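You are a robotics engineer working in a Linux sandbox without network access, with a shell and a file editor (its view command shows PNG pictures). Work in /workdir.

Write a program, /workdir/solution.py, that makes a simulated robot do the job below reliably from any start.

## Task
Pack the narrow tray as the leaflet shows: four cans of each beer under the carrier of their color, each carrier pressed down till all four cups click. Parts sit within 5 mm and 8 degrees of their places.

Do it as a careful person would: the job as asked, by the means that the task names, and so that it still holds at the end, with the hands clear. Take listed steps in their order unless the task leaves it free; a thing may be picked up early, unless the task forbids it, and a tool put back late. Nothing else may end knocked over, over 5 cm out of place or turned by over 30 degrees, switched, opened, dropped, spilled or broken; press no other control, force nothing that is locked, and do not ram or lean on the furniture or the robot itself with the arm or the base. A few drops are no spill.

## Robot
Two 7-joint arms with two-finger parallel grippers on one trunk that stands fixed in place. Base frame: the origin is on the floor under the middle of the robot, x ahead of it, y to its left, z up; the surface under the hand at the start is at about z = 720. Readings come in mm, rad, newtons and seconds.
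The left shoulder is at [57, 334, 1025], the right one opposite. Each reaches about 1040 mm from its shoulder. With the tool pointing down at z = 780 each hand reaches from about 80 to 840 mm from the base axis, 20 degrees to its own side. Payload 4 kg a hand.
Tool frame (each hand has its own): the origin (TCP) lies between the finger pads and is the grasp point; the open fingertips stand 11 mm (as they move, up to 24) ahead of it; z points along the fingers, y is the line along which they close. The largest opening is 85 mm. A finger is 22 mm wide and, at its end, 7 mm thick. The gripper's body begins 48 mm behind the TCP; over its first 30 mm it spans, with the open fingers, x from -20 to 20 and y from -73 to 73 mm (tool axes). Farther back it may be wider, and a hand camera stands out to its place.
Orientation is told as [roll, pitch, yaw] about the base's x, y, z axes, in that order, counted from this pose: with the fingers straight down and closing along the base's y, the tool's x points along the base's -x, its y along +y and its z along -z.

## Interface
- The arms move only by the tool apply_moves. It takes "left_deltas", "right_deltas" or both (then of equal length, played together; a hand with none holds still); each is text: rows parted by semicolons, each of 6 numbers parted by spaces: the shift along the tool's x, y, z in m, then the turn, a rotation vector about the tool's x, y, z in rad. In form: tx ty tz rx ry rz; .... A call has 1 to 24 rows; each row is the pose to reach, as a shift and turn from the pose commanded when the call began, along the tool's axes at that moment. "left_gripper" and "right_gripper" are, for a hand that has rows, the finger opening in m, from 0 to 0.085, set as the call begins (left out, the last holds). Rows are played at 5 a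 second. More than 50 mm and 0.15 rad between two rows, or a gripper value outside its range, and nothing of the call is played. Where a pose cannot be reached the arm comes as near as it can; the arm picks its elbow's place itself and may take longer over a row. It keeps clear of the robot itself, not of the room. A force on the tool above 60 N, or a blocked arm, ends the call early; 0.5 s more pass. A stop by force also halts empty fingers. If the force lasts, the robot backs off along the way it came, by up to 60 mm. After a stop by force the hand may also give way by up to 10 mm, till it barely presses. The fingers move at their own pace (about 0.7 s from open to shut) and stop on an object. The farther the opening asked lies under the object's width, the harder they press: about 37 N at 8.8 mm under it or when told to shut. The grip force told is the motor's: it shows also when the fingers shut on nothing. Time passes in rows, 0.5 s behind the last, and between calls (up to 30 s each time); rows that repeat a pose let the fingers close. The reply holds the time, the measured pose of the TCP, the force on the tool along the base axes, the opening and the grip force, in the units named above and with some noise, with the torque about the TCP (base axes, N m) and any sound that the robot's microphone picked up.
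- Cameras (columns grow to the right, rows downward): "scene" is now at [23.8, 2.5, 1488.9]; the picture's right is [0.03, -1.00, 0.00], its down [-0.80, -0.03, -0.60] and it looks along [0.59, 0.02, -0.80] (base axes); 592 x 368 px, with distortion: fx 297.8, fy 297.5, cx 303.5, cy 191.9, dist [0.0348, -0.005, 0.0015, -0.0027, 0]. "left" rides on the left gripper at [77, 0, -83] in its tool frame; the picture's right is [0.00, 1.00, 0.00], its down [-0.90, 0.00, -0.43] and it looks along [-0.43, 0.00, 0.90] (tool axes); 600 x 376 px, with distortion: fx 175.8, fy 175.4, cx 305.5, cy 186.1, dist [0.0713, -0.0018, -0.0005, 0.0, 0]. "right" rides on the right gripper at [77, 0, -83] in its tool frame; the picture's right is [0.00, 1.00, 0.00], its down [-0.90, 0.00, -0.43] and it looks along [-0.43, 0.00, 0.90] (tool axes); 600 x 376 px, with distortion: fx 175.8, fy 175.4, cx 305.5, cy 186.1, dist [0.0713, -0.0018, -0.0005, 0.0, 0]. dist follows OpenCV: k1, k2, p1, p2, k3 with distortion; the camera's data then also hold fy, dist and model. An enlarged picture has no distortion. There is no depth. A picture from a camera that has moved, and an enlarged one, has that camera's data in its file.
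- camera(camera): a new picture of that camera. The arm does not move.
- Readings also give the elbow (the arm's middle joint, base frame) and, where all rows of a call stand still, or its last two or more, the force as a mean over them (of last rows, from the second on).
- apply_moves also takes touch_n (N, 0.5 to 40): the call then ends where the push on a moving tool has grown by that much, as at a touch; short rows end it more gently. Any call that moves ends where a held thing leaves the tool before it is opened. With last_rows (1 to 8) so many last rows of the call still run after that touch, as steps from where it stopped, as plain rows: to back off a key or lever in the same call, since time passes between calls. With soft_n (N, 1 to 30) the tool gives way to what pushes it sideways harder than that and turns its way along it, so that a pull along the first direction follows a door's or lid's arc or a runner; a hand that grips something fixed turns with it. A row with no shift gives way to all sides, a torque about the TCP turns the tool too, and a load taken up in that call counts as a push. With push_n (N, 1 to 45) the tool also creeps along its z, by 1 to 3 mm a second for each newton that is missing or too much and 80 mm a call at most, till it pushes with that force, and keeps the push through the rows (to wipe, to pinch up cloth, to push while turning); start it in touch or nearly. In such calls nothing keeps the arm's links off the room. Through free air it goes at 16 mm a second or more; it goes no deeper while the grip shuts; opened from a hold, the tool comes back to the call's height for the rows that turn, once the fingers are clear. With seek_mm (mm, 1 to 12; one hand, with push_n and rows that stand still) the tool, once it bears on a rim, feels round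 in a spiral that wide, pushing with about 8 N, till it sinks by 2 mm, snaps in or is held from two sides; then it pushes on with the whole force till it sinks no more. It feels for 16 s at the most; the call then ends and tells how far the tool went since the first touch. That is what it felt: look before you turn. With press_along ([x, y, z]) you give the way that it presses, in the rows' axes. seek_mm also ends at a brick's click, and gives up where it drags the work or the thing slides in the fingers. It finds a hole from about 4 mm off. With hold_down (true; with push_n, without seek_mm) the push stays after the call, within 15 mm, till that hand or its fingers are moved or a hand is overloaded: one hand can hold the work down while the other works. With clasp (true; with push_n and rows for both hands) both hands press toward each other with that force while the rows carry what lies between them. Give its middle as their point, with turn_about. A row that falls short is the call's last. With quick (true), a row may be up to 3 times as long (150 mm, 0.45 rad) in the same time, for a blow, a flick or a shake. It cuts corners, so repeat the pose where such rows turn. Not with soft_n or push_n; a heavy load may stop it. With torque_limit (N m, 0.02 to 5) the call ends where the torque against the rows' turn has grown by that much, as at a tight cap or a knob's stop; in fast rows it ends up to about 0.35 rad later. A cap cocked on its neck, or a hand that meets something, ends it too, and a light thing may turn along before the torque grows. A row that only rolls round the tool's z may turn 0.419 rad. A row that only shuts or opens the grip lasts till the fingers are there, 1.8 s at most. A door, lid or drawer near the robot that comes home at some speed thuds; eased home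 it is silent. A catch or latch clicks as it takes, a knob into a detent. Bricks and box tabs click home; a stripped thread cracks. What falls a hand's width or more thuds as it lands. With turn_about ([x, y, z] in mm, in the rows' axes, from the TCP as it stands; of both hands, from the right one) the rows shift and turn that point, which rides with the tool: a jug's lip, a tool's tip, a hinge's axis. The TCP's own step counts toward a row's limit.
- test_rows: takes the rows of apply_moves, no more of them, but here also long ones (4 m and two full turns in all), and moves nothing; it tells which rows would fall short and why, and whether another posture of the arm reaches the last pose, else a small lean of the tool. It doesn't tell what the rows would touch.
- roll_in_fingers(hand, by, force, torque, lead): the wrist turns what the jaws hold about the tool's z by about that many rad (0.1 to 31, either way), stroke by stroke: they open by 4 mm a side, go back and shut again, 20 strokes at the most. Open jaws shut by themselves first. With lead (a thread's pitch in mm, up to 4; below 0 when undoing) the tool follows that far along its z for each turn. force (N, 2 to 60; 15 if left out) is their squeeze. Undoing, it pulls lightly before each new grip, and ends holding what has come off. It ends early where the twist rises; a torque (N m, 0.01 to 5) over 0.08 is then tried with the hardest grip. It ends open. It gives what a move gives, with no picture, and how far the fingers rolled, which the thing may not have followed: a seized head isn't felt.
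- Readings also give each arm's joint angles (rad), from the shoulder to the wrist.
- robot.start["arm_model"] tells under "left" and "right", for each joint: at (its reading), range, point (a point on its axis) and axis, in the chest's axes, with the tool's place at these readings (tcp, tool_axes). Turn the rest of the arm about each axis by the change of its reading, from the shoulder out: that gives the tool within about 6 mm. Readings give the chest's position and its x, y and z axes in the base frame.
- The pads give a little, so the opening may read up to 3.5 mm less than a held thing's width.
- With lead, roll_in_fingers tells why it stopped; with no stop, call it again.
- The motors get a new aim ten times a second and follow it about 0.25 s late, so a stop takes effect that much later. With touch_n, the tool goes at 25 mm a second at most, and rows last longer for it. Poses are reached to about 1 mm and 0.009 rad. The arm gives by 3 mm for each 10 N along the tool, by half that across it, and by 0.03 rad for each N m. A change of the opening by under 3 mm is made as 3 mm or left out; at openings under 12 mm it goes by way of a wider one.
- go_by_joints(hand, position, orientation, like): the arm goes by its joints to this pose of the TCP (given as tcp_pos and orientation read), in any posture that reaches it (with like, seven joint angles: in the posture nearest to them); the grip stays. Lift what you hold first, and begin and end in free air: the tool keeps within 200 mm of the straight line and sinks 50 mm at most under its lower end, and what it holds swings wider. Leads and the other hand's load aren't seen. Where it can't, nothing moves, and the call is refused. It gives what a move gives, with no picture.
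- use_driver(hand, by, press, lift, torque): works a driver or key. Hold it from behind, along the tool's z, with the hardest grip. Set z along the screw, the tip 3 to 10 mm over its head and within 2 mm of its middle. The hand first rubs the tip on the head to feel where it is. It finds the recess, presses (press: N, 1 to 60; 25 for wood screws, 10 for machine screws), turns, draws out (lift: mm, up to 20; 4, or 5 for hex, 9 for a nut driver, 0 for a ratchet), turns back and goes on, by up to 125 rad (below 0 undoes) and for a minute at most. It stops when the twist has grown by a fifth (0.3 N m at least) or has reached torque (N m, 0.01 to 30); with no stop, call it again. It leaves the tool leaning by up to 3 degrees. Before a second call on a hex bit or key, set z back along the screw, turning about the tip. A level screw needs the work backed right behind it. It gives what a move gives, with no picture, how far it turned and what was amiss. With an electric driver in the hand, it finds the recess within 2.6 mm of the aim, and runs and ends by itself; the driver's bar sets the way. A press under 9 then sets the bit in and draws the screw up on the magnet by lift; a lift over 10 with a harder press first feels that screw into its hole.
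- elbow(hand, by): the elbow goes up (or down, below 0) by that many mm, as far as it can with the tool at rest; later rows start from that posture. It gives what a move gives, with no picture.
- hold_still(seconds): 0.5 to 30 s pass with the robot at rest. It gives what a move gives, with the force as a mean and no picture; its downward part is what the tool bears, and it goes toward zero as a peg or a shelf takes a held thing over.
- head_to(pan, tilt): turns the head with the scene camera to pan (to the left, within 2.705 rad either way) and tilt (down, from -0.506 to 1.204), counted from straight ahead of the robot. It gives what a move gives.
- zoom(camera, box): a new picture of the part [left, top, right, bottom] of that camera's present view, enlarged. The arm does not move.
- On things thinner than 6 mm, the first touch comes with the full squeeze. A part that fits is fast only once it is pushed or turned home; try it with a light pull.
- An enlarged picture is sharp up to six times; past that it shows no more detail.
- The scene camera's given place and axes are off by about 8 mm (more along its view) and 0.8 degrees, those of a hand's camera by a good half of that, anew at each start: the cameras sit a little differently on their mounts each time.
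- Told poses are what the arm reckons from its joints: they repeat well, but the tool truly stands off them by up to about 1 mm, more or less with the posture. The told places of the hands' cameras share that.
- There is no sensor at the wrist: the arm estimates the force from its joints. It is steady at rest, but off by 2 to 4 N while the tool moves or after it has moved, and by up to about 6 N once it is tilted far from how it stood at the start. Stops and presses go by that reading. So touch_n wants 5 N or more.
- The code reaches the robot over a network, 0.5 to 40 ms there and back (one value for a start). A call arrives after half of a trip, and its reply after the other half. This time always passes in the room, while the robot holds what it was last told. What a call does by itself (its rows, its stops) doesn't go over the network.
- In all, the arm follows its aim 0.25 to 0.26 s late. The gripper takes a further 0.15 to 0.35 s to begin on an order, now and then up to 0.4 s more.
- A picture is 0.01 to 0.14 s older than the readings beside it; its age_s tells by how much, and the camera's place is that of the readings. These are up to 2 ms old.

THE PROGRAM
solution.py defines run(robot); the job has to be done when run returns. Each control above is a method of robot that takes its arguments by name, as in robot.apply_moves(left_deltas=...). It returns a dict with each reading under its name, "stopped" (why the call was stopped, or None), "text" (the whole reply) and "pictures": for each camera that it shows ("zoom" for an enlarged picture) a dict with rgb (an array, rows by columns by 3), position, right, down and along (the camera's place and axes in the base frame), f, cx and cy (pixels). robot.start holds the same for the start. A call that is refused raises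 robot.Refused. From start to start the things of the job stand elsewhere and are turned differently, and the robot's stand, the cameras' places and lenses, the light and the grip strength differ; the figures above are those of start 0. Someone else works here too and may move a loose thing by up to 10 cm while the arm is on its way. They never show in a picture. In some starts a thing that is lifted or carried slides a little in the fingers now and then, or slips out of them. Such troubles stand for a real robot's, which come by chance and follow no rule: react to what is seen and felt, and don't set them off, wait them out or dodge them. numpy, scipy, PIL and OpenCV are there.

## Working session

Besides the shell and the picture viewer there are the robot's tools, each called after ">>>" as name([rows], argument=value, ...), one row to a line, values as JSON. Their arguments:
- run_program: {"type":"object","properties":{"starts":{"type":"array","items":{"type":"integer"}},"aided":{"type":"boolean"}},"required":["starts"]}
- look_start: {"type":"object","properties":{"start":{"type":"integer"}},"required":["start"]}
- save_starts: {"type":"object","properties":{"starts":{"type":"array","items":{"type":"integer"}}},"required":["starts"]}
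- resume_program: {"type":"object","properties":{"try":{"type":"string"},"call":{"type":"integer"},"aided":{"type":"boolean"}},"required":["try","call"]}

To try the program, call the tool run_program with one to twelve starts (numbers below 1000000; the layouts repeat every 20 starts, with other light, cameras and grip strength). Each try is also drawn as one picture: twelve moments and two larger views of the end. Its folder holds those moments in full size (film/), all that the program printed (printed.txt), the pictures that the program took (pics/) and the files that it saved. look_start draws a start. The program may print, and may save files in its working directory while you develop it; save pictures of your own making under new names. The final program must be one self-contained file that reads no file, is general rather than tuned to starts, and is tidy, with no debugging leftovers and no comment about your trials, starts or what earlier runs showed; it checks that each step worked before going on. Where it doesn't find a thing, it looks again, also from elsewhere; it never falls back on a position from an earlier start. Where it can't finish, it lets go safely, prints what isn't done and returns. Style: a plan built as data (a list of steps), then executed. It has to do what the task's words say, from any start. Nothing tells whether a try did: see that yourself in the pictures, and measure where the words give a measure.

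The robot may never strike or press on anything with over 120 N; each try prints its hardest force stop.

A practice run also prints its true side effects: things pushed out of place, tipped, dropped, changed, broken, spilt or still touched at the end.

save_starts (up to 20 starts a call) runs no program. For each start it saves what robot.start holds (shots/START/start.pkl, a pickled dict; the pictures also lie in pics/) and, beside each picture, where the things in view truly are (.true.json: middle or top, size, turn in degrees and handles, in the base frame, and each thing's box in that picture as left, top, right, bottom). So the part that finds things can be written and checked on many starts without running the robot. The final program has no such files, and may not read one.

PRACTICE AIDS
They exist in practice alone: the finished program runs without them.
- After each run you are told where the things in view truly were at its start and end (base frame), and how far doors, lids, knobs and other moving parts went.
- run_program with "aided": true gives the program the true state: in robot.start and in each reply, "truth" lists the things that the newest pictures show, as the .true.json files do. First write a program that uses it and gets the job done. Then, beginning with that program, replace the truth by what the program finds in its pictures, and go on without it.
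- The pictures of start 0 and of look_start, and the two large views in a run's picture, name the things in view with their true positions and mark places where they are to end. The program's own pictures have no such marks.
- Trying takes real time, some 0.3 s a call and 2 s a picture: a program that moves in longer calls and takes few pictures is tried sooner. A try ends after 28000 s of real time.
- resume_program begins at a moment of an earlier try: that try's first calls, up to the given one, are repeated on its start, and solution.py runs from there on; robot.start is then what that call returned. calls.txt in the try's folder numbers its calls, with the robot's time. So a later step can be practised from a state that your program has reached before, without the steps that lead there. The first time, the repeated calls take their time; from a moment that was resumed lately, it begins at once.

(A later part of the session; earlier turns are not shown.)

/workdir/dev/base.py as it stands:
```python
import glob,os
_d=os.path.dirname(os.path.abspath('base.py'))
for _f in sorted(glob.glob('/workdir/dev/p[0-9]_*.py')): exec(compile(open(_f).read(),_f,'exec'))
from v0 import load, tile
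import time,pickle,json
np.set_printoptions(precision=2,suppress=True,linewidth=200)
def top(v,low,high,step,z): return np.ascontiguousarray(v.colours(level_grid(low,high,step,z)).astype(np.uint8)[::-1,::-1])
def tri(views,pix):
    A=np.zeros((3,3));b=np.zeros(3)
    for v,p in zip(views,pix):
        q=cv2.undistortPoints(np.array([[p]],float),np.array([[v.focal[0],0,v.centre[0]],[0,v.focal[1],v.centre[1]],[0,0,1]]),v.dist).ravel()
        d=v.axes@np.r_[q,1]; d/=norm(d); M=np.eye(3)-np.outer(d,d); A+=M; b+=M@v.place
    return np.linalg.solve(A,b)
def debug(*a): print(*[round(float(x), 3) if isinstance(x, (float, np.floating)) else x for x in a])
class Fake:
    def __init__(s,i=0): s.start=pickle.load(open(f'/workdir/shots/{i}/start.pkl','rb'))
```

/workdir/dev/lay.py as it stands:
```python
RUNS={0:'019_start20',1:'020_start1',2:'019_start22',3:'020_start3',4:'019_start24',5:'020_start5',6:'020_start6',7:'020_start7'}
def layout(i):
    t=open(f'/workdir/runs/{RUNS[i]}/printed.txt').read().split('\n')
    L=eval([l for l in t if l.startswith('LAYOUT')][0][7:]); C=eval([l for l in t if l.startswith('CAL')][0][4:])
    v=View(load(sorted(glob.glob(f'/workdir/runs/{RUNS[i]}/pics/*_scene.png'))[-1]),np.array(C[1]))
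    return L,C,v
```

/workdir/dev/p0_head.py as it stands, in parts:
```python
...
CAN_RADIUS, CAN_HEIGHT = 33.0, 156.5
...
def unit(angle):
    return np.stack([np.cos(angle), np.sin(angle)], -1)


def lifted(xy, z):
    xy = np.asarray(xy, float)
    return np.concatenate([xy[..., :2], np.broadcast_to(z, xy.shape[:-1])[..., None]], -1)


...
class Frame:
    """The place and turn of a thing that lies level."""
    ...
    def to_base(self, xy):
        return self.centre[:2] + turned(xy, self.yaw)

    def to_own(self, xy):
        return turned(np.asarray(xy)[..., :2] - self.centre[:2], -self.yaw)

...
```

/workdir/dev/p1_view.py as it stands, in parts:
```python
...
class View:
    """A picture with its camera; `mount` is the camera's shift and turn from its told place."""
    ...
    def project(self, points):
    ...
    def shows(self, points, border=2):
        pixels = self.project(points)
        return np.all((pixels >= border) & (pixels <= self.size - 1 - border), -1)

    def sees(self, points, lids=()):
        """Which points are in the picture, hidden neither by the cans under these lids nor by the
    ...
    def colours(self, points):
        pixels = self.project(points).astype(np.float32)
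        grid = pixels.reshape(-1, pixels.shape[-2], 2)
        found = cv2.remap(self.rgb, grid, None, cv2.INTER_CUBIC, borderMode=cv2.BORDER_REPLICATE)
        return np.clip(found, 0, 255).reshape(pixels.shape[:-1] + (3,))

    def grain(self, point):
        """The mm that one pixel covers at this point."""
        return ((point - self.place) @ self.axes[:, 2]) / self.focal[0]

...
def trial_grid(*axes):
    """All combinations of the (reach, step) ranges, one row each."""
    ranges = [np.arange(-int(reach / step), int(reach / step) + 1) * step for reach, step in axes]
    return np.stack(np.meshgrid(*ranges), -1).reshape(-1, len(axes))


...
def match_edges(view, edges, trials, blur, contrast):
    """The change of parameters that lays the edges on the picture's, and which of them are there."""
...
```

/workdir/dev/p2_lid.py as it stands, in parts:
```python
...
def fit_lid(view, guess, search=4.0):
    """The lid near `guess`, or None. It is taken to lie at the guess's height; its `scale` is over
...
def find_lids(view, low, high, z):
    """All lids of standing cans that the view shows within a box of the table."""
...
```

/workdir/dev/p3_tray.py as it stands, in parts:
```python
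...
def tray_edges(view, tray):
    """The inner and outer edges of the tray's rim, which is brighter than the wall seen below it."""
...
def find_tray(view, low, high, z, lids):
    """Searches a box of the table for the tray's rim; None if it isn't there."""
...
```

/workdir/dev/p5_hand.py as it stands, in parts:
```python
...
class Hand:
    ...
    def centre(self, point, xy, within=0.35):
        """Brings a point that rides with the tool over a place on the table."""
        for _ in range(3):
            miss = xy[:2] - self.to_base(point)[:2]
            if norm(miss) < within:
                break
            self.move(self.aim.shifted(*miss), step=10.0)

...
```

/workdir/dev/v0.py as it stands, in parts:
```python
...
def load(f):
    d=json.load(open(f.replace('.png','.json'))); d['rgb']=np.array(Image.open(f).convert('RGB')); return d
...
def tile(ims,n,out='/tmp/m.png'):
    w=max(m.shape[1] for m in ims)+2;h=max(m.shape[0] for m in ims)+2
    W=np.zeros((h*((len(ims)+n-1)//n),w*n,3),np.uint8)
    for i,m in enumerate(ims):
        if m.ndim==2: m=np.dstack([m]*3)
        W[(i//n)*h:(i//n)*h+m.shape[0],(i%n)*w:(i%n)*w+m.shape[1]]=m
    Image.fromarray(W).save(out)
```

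```bash
cd /workdir/runs; sed -n 38,56p 021_start5/printed.txt | cut -c1-420; grep -n "survey tray" 020_start7/printed.txt; tail -8 020_start7/calls.txt; cd ../dev; cat > t21.py <<'EOF'
exec(open('base.py').read()); exec(open('lay.py').read())
L,C,v=layout(7); lids=[np.array(p) for c,p in L['cans']]
fs=sorted(glob.glob('/workdir/runs/020_start7/pics/*_zoom.png'))[-6:]
ims=[]
for f in fs:
    v=View(load(f),np.array(C[1])); im=np.clip(v.rgb,0,255).astype(np.uint8); im=cv2.resize(im,None,fx=1.5,fy=1.5,interpolation=cv2.INTER_CUBIC)
    for T,col in ((Frame(np.array(L['tray'][0]),L['tray'][1]),(255,0,0)),(Frame(np.array([474.83,51.3,779.24]),0.0634),(0,255,0))):
        e=tray_edges(v,T)
        for p in v.project(e.points[v.sees(e.points,lids)][::3]): 
            q=((p+0.5)*1.5).astype(int)
            if 0<=q[0]<im.shape[1] and 0<=q[1]<im.shape[0]: im[q[1],q[0]]=col
    ims.append(im); print(f)
tile(ims[:4],2)
EOF
python3 t21.py
```

```text
 over slot [0.06 0.34] 0.863 slide 0.365
 set True [-1.09 -0.28  1.04] [0.74 0.01] [ 0.3  0.2 -2.2]
survey tray [539.66 -23.64 778.95] 2.895 0.91
  packed o[ 1.4 -0.6] o[ 0.1 -0.1]
survey cans 12 b[362. 262.] w[582. 249.] b[504. 400.] w[397. 393.] o[ 371. -332.] b[ 333. -456.] o[ 476. -433.] b[ 620. -317.] w[ 506. -315.] w[ 607. -449.]
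plan right orange [ 370.78 -332.33] [567.87  77.82] cost 6.5 yaws -12 55 tilt 0 rise 73 [ 0.  0. 18.] t 44.5
lid_drop 0.934 -0.035
 picked [-0.    0.21  0.  ] -0.035 65.5 27.3
unexpected [array([569.18, 144.89, 876.25]), array([500.84, 141.97, 876.25]), array([ 620.71, -316.47,  876.25]), array([ 506.22, -315.26,  876.25]), array([ 613.64, -178.47,  876.25]), array([ 607.87, -449.  ,  876.25])]
SETBACK the cans don't stand as they did
survey tray [539.62 -23.59 778.95] 2.909 0.905
  packed o[ 1.5 -0.6] o[ 0.2 -0.1]
survey cans 12 b[362. 262.] w[582. 249.] b[504. 400.] w[397. 393.] o[ 371. -332.] b[ 333. -456.] o[ 476. -432.] b[ 620. -317.] w[ 506. -315.] w[ 607. -449.]
plan right orange [ 370.94 -332.14] [567.81  77.87] cost 6.5 yaws -12 55 tilt 0 rise 73 [ 0.  0. 18.] t 146.2
lid_drop 0.934 -0.105
 picked [0.2  0.34 0.  ] -0.105 65.5 28.0
lid_drop 0.973 0.12
 over slot [ 0.04 -0.04] 0.944 slide 0.225
 set True [0.71 0.55 0.68] [0. 0.] [ 0.9 -0.8 -2.9]
23:survey tray [475.77  36.05 779.24] 3.617 0.696
56 53.5 s test_rows
57 59.2 s go_by_joints
58 66.5 s zoom
59 68.1 s zoom
60 68.3 s zoom
61 68.5 s zoom
62 68.6 s zoom
63 69.2 s camera
/workdir/runs/020_start7/pics/061_zoom.png
/workdir/runs/020_start7/pics/065_zoom.png
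/workdir/runs/020_start7/pics/067_zoom.png
/workdir/runs/020_start7/pics/068_zoom.png
/workdir/runs/020_start7/pics/069_zoom.png
/workdir/runs/020_start7/pics/070_zoom.png
```

View /tmp/m.png

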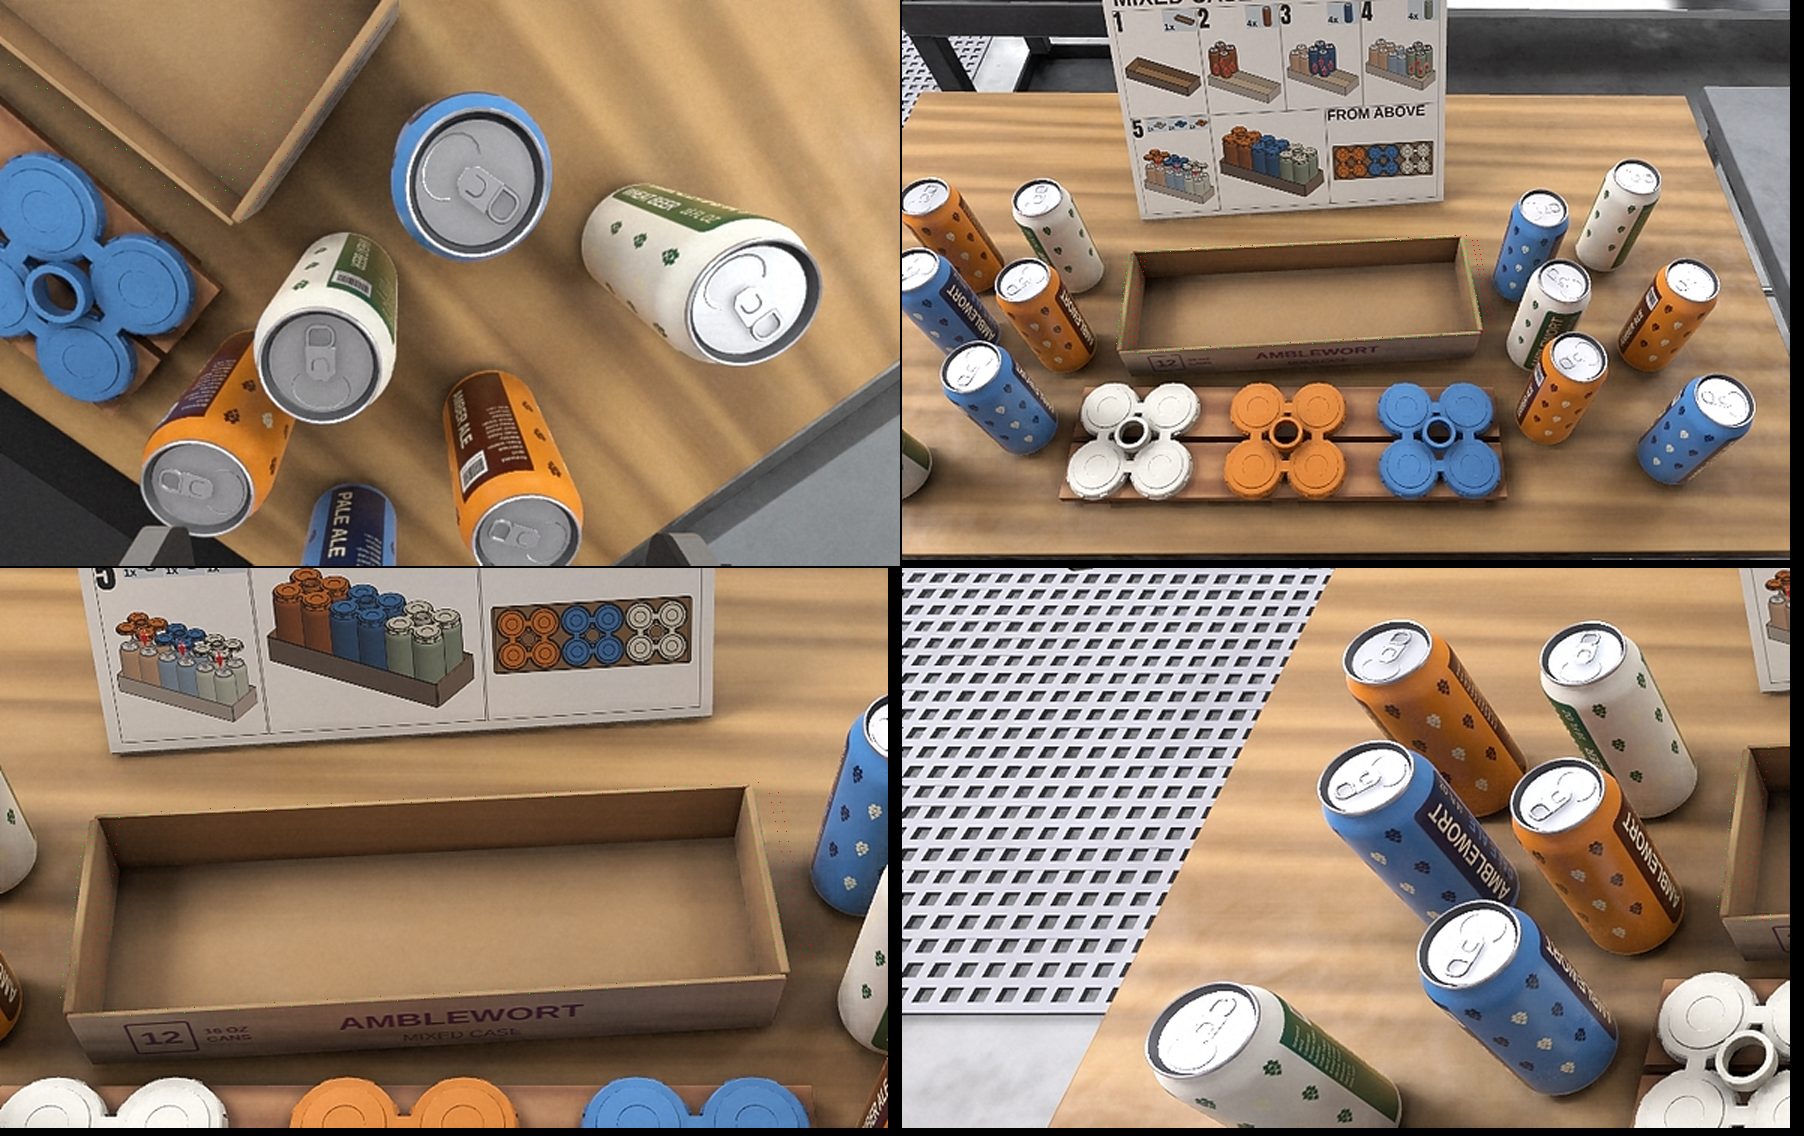

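```bash
cd /workdir/dev; cat > t22.py <<'EOF'
exec(open('base.py').read()); exec(open('lay.py').read())
L,C,v=layout(7); lids=[np.array(p) for c,p in L['cans']]
v=View(load('/workdir/runs/020_start7/pics/065_zoom.png'),np.array(C[1]))
_f=fit_tray
def fit_tray(view,guess,*a,**k):
    r=_f(view,guess,*a,**k); print(guess.centre,round(math.degrees(guess.yaw),1),'->',r[0].centre,round(math.degrees(r[0].yaw),2),round(r[1],2)); return r
find_tray(v,np.array([340.0, -260.0]), np.array([760.0, 260.0]),779.24,lids)
def cal(run):
    return eval([l for l in open(f'/workdir/runs/{run}/printed.txt') if l.startswith('CAL')][0][4:])
C=cal('021_start5'); ims=[]
for f in sorted(glob.glob('/workdir/runs/021_start5/pics/*_zoom.png')):
    d=load(f)
    if d['position'][2]<1400: continue
    v=View(d,np.array(C[1]))
    if not v.shows(np.array([613.64,-178.47,876.25])): continue
    l=fit_lid(v,np.array([613.64,-178.47,876.25]),6.0)
    if l: 
        print(f,l); im=d['rgb'].copy(); cv2.circle(im,tuple(v.project(l.centre).astype(int)),3,(255,0,0),-1); ims.append(im)
tile(ims[:4],2)
EOF
python3 t22.py
```

```text
[474.    52.   779.24] 4.0 -> [474.09  50.57 779.24] 3.05 0.64
[476.    50.   779.24] 3.0 -> [474.09  50.58 779.24] 3.06 0.64
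[476.    40.   779.24] 4.0 -> [475.32  33.06 779.24] 3.11 0.51
[476.    52.   779.24] 5.0 -> [474.04  50.56 779.24] 3.05 0.63
[476.    40.   779.24] 3.0 -> [475.84  33.11 779.24] 3.31 0.68
/workdir/runs/021_start5/pics/437_zoom.png Lid(centre=array([ 614.67, -178.36,  876.25]), scale=np.float64(0.9978390717259082), share=np.float64(0.6176470588235294), colour='white')
```

View /tmp/m.png

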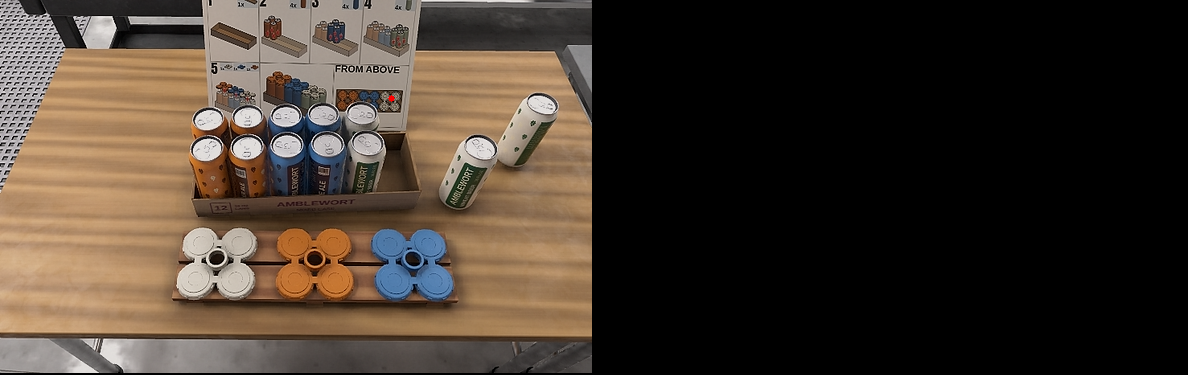

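```bash
cd /workdir/dev; cat >> lay.py <<'EOF'
def cal(run):
    return eval([l for l in open(f'/workdir/runs/{run}/printed.txt') if l.startswith('CAL')][0][4:])
def head_views(run):
    C=cal(run)
    for f in sorted(glob.glob(f'/workdir/runs/{run}/pics/*_zoom.png')):
        if json.load(open(f.replace('.png','.json')))['position'][2]>1400: yield f,View(load(f),np.array(C[1]))
EOF
cat > t23.py <<'EOF'
exec(open('base.py').read()); exec(open('lay.py').read())
import sys
crops=[]; shares=[]
for i in map(int,sys.argv[1:]):
    run=f'021_start{i}'; z=float(cal(run)[0])+CAN_HEIGHT
    for f,v in list(head_views(run))[8::2]:
        for l in find_lids(v,(200,-600),(860,600),z):
            shares.append(l.share)
            if l.share<0.82:
                im=cv2.resize(top(v,l.centre[:2]-50,l.centre[:2]+50,1.0,z),(130,130)); cv2.putText(im,'%.2f %.2f g%.1f'%(l.share,l.scale,v.grain(l.centre)),(0,10),0,0.38,(255,0,0)); crops.append((l.share,im))
print(np.histogram(shares,np.arange(0.6,1.01,0.04)))
pickle.dump(crops,open(f'/tmp/c{sys.argv[1]}.pkl','wb'))
EOF
(python3 t23.py 0 1 2 3 & python3 t23.py 4 5 6 7; wait); python3 - <<'EOF'
exec(open('base.py').read())
c=sorted(pickle.load(open('/tmp/c0.pkl','rb'))+pickle.load(open('/tmp/c4.pkl','rb')),key=lambda x:x[0]); print(len(c)); tile([x[1] for x in c[:112]],14)
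EOF
```

```text
(array([  6,   1,   8,   0,   3,   1,   5,   7,  36, 585]), array([0.6 , 0.64, 0.68, 0.72, 0.76, 0.8 , 0.84, 0.88, 0.92, 0.96, 1.  ]))
(array([ 13,   9,   0,   3,   5,   3,   2,   2,  13, 739]), array([0.6 , 0.64, 0.68, 0.72, 0.76, 0.8 , 0.84, 0.88, 0.92, 0.96, 1.  ]))
49
```

View /tmp/m.png

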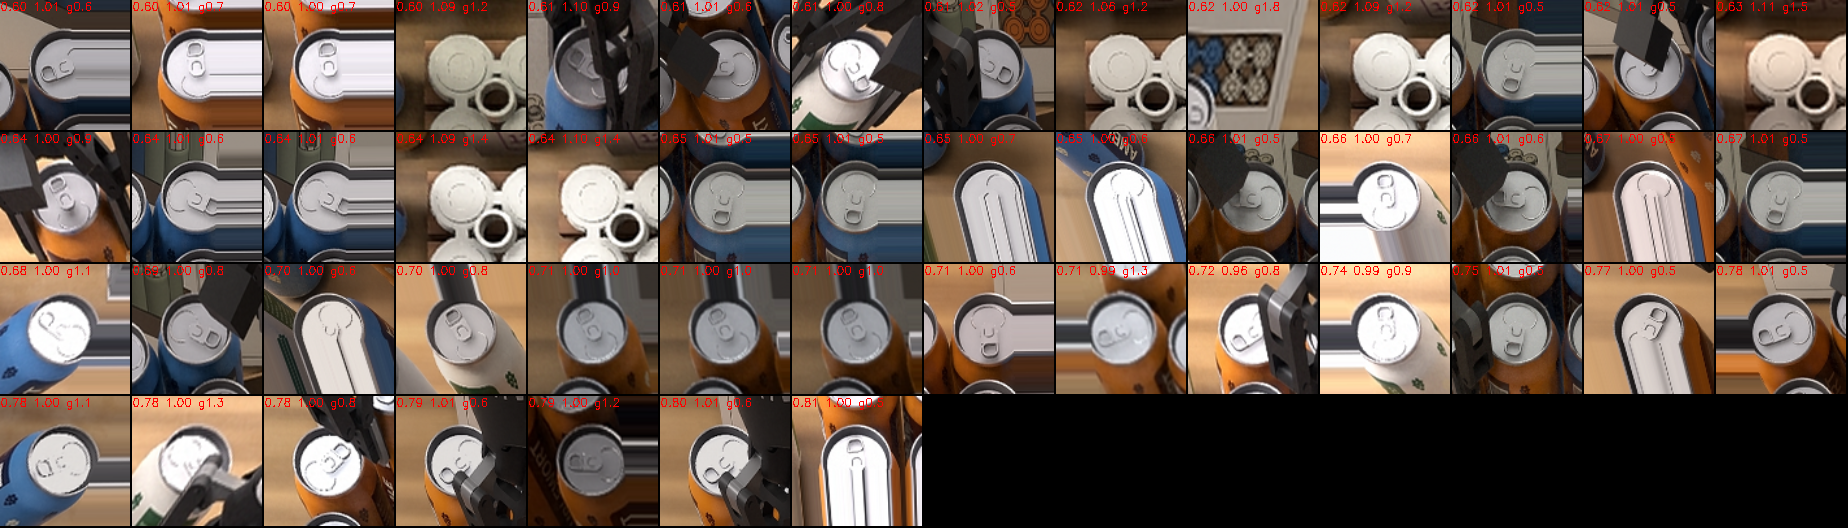

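```bash
cd /workdir/dev; cat > t24.py <<'EOF'
exec(open('base.py').read()); exec(open('lay.py').read())
import re
def shares(view,tray,lids):
    e=tray_edges(view,tray); e.visible&=view.sees(e.points,lids); blur=max(0.6,0.9*view.grain(tray.centre))
    ch,found=match_edges(view,e,trial_grid(*[(1.0,0.5)]*3),blur,0.015)
    end=np.abs(e.normals@unit(tray.yaw))<0.5; sure=e.visible&(e.signs!=0); own=tray.to_own(e.points)
    return ' '.join('%.2f/%d'%(found[m].sum()/max(m.sum(),1),m.sum()) for m in (sure&~end&(own[:,0]>0),sure&~end&(own[:,0]<0),sure&end&(own[:,1]>0),sure&end&(own[:,1]<0),e.visible&end&~sure))
for i in range(8):
    run=f'021_start{i}'; txt=open(f'/workdir/runs/{run}/printed.txt').read().split('\n')
    l=[x for x in txt if x.startswith('survey tray')][3]; n=list(map(float,re.findall(r'-?\d+\.?\d*',l)))
    T=Frame(np.array(n[:3]),math.radians(n[3])); lids=[np.array(p) for c,p in layout(i)[0]['cans']]
    hv=list(head_views(run)); f,v=hv[9]
    print(i,f[-12:],round(v.grain(T.centre),2),round(hv[8][1].grain(T.centre),2))
    for d in (0,-5.5,5.5,-15,15): print('   ',d,shares(v,Frame(lifted(T.to_base([0,d]),T.centre[2]),T.yaw),lids))
    t=time.time(); R=find_tray(v,T.centre[:2]-35,T.centre[:2]+35,T.centre[2],lids); print('   close search',T.to_own(R.centre),round(math.degrees(R.yaw-T.yaw),2),round(time.time()-t,1))
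    R=find_tray(hv[8][1],np.array([340.0, -260.0]), np.array([760.0, 260.0]),T.centre[2],lids); print('   wide search',T.to_own(R.centre),round(math.degrees(R.yaw-T.yaw),2))
EOF
python3 t24.py
```

```text
0 065_zoom.png 0.9 1.93
    0 1.00/79 1.00/79 0.90/51 0.98/51 0.67/102
    -5.5 1.00/79 1.00/79 0.29/51 0.33/51 0.54/102
    5.5 1.00/79 1.00/79 0.02/51 0.27/51 0.59/102
    -15 0.97/79 0.97/79 0.69/51 0.08/51 0.20/102
    15 0.99/79 0.99/79 0.04/51 0.49/51 0.22/102
   close search [ 0.11 -0.24] -0.04 0.9
   wide search [-0.51  0.04] -0.27
1 066_zoom.png 0.89 1.8
    0 1.00/79 1.00/79 0.00/51 1.00/51 0.43/102
    -5.5 1.00/79 1.00/79 0.20/51 0.04/51 0.53/102
    5.5 1.00/79 1.00/79 0.04/51 0.08/51 0.57/102
    -15 0.97/79 0.97/79 0.18/51 0.00/51 0.18/102
    15 0.97/79 0.99/79 0.02/51 0.00/51 0.27/102
   close search [-0.02 -0.02] -0.0 0.9
   wide search [-0.28 -0.29] -0.06
2 065_zoom.png 0.89 1.95
    0 1.00/79 0.99/79 0.02/51 0.96/51 0.46/102
    -5.5 1.00/79 0.99/79 0.37/51 0.00/51 0.48/102
    5.5 1.00/79 0.97/79 0.02/51 0.22/51 0.49/102
    -15 0.97/79 0.97/79 0.67/51 0.00/51 0.11/102
    15 0.99/79 0.95/79 0.00/51 0.55/51 0.13/98
   close search [-0.19 -0.09] 0.05 0.9
   wide search [-0.56 -0.12] -0.24
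3 066_zoom.png 0.89 1.84
    0 1.00/79 1.00/79 0.00/51 0.98/51 0.47/102
    -5.5 1.00/79 1.00/79 0.27/51 0.00/51 0.50/102
    5.5 1.00/79 1.00/79 0.00/51 0.10/51 0.51/102
    -15 0.99/79 0.97/79 0.59/51 0.00/51 0.08/102
    15 0.97/79 0.99/79 0.00/51 0.41/51 0.13/102
   close search [ 0.03 -0.06] -0.01 0.9
   wide search [ 0.29 -0.26] -0.05
4 067_zoom.png 0.89 1.93
    0 1.00/79 1.00/79 0.00/51 0.98/51 0.39/102
    -5.5 1.00/79 1.00/79 0.59/51 0.10/51 0.60/102
    5.5 1.00/79 1.00/79 0.10/51 0.18/51 0.51/102
    -15 0.97/79 0.97/79 0.02/51 0.04/51 0.47/102
    15 0.97/79 1.00/79 0.00/51 0.29/51 0.12/102
   close search [ 0.07 -1.63] 0.01 0.8
   wide search [-0.66 -0.42] -0.43
5 066_zoom.png 0.9 1.88
    0 1.00/79 1.00/79 0.65/51 0.94/51 0.26/102
    -5.5 1.00/79 1.00/79 0.27/51 0.20/51 0.45/102
    5.5 1.00/79 1.00/79 0.08/51 0.24/51 0.52/102
    -15 0.97/79 0.97/79 0.71/51 0.02/51 0.10/102
    15 0.99/79 1.00/79 0.02/51 0.39/51 0.19/102
   close search [ 0.07 -0.55] -0.02 0.9
   wide search [0.52 0.03] -0.04
6 066_zoom.png 0.89 1.87
    0 1.00/79 1.00/79 1.00/51 0.00/51 0.46/102
    -5.5 1.00/79 1.00/79 0.45/51 0.02/51 0.61/102
    5.5 1.00/79 1.00/79 0.10/51 0.33/51 0.60/102
    -15 0.97/79 0.97/79 0.61/51 0.06/51 0.15/102
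    15 0.97/79 0.99/79 0.16/51 0.41/51 0.21/102
   close search [ 0.1  -1.14] -0.0 0.8
   wide search [ 0.31 -0.34] 0.02
7 067_zoom.png 0.91 1.78
    0 1.00/79 1.00/79 0.02/51 0.98/51 0.33/102
    -5.5 1.00/79 1.00/79 0.31/51 0.10/51 0.48/102
    5.5 1.00/79 1.00/79 0.06/51 0.35/51 0.50/102
    -15 0.97/79 0.99/79 0.47/51 0.04/51 0.27/102
    15 0.99/79 0.97/79 0.00/51 0.37/51 0.16/102
   close search [-0.02  0.06] 0.02 0.8
   wide search [-0.75 -0.61] -0.56
```

```bash
cd /workdir/dev; cat > t25.py <<'EOF'
exec(open('base.py').read()); exec(open('lay.py').read())
import re
ims=[]
for i in range(8):
    run=f'021_start{i}'; txt=open(f'/workdir/runs/{run}/printed.txt').read().split('\n')
    l=[x for x in txt if x.startswith('survey tray')][0]; n=list(map(float,re.findall(r'-?\d+\.?\d*',l)))
    T=Frame(np.array(n[:3]),math.radians(n[3])); f,v=list(head_views(run))[9]
    for side in (1,-1):
        ys=side*np.arange(178,222,0.2)[::-side]; xs=np.arange(80,-80,-0.8)
        own=np.stack(np.meshgrid(xs,ys,indexing='ij'),-1); c=v.colours(lifted(T.to_base(own),T.centre[2]))
        prof=c[30:170].mean((0,2)); c=np.clip(c*170/prof.max(),0,255).astype(np.uint8)
        im=np.concatenate([c,np.full((110,len(ys),3),255,np.uint8)])
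        pts=np.c_[np.arange(len(ys)),305-100*(prof-prof.min())/np.ptp(prof)].astype(np.int32); cv2.polylines(im,[pts],False,(0,0,0))
        for y in (203,208.5): k=int(np.argmin(abs(ys-side*y))); im[190:,k]=(255,0,0)
        ims.append(im)
tile(ims,8)
EOF
python3 t25.py
```

```text
(no output)
```

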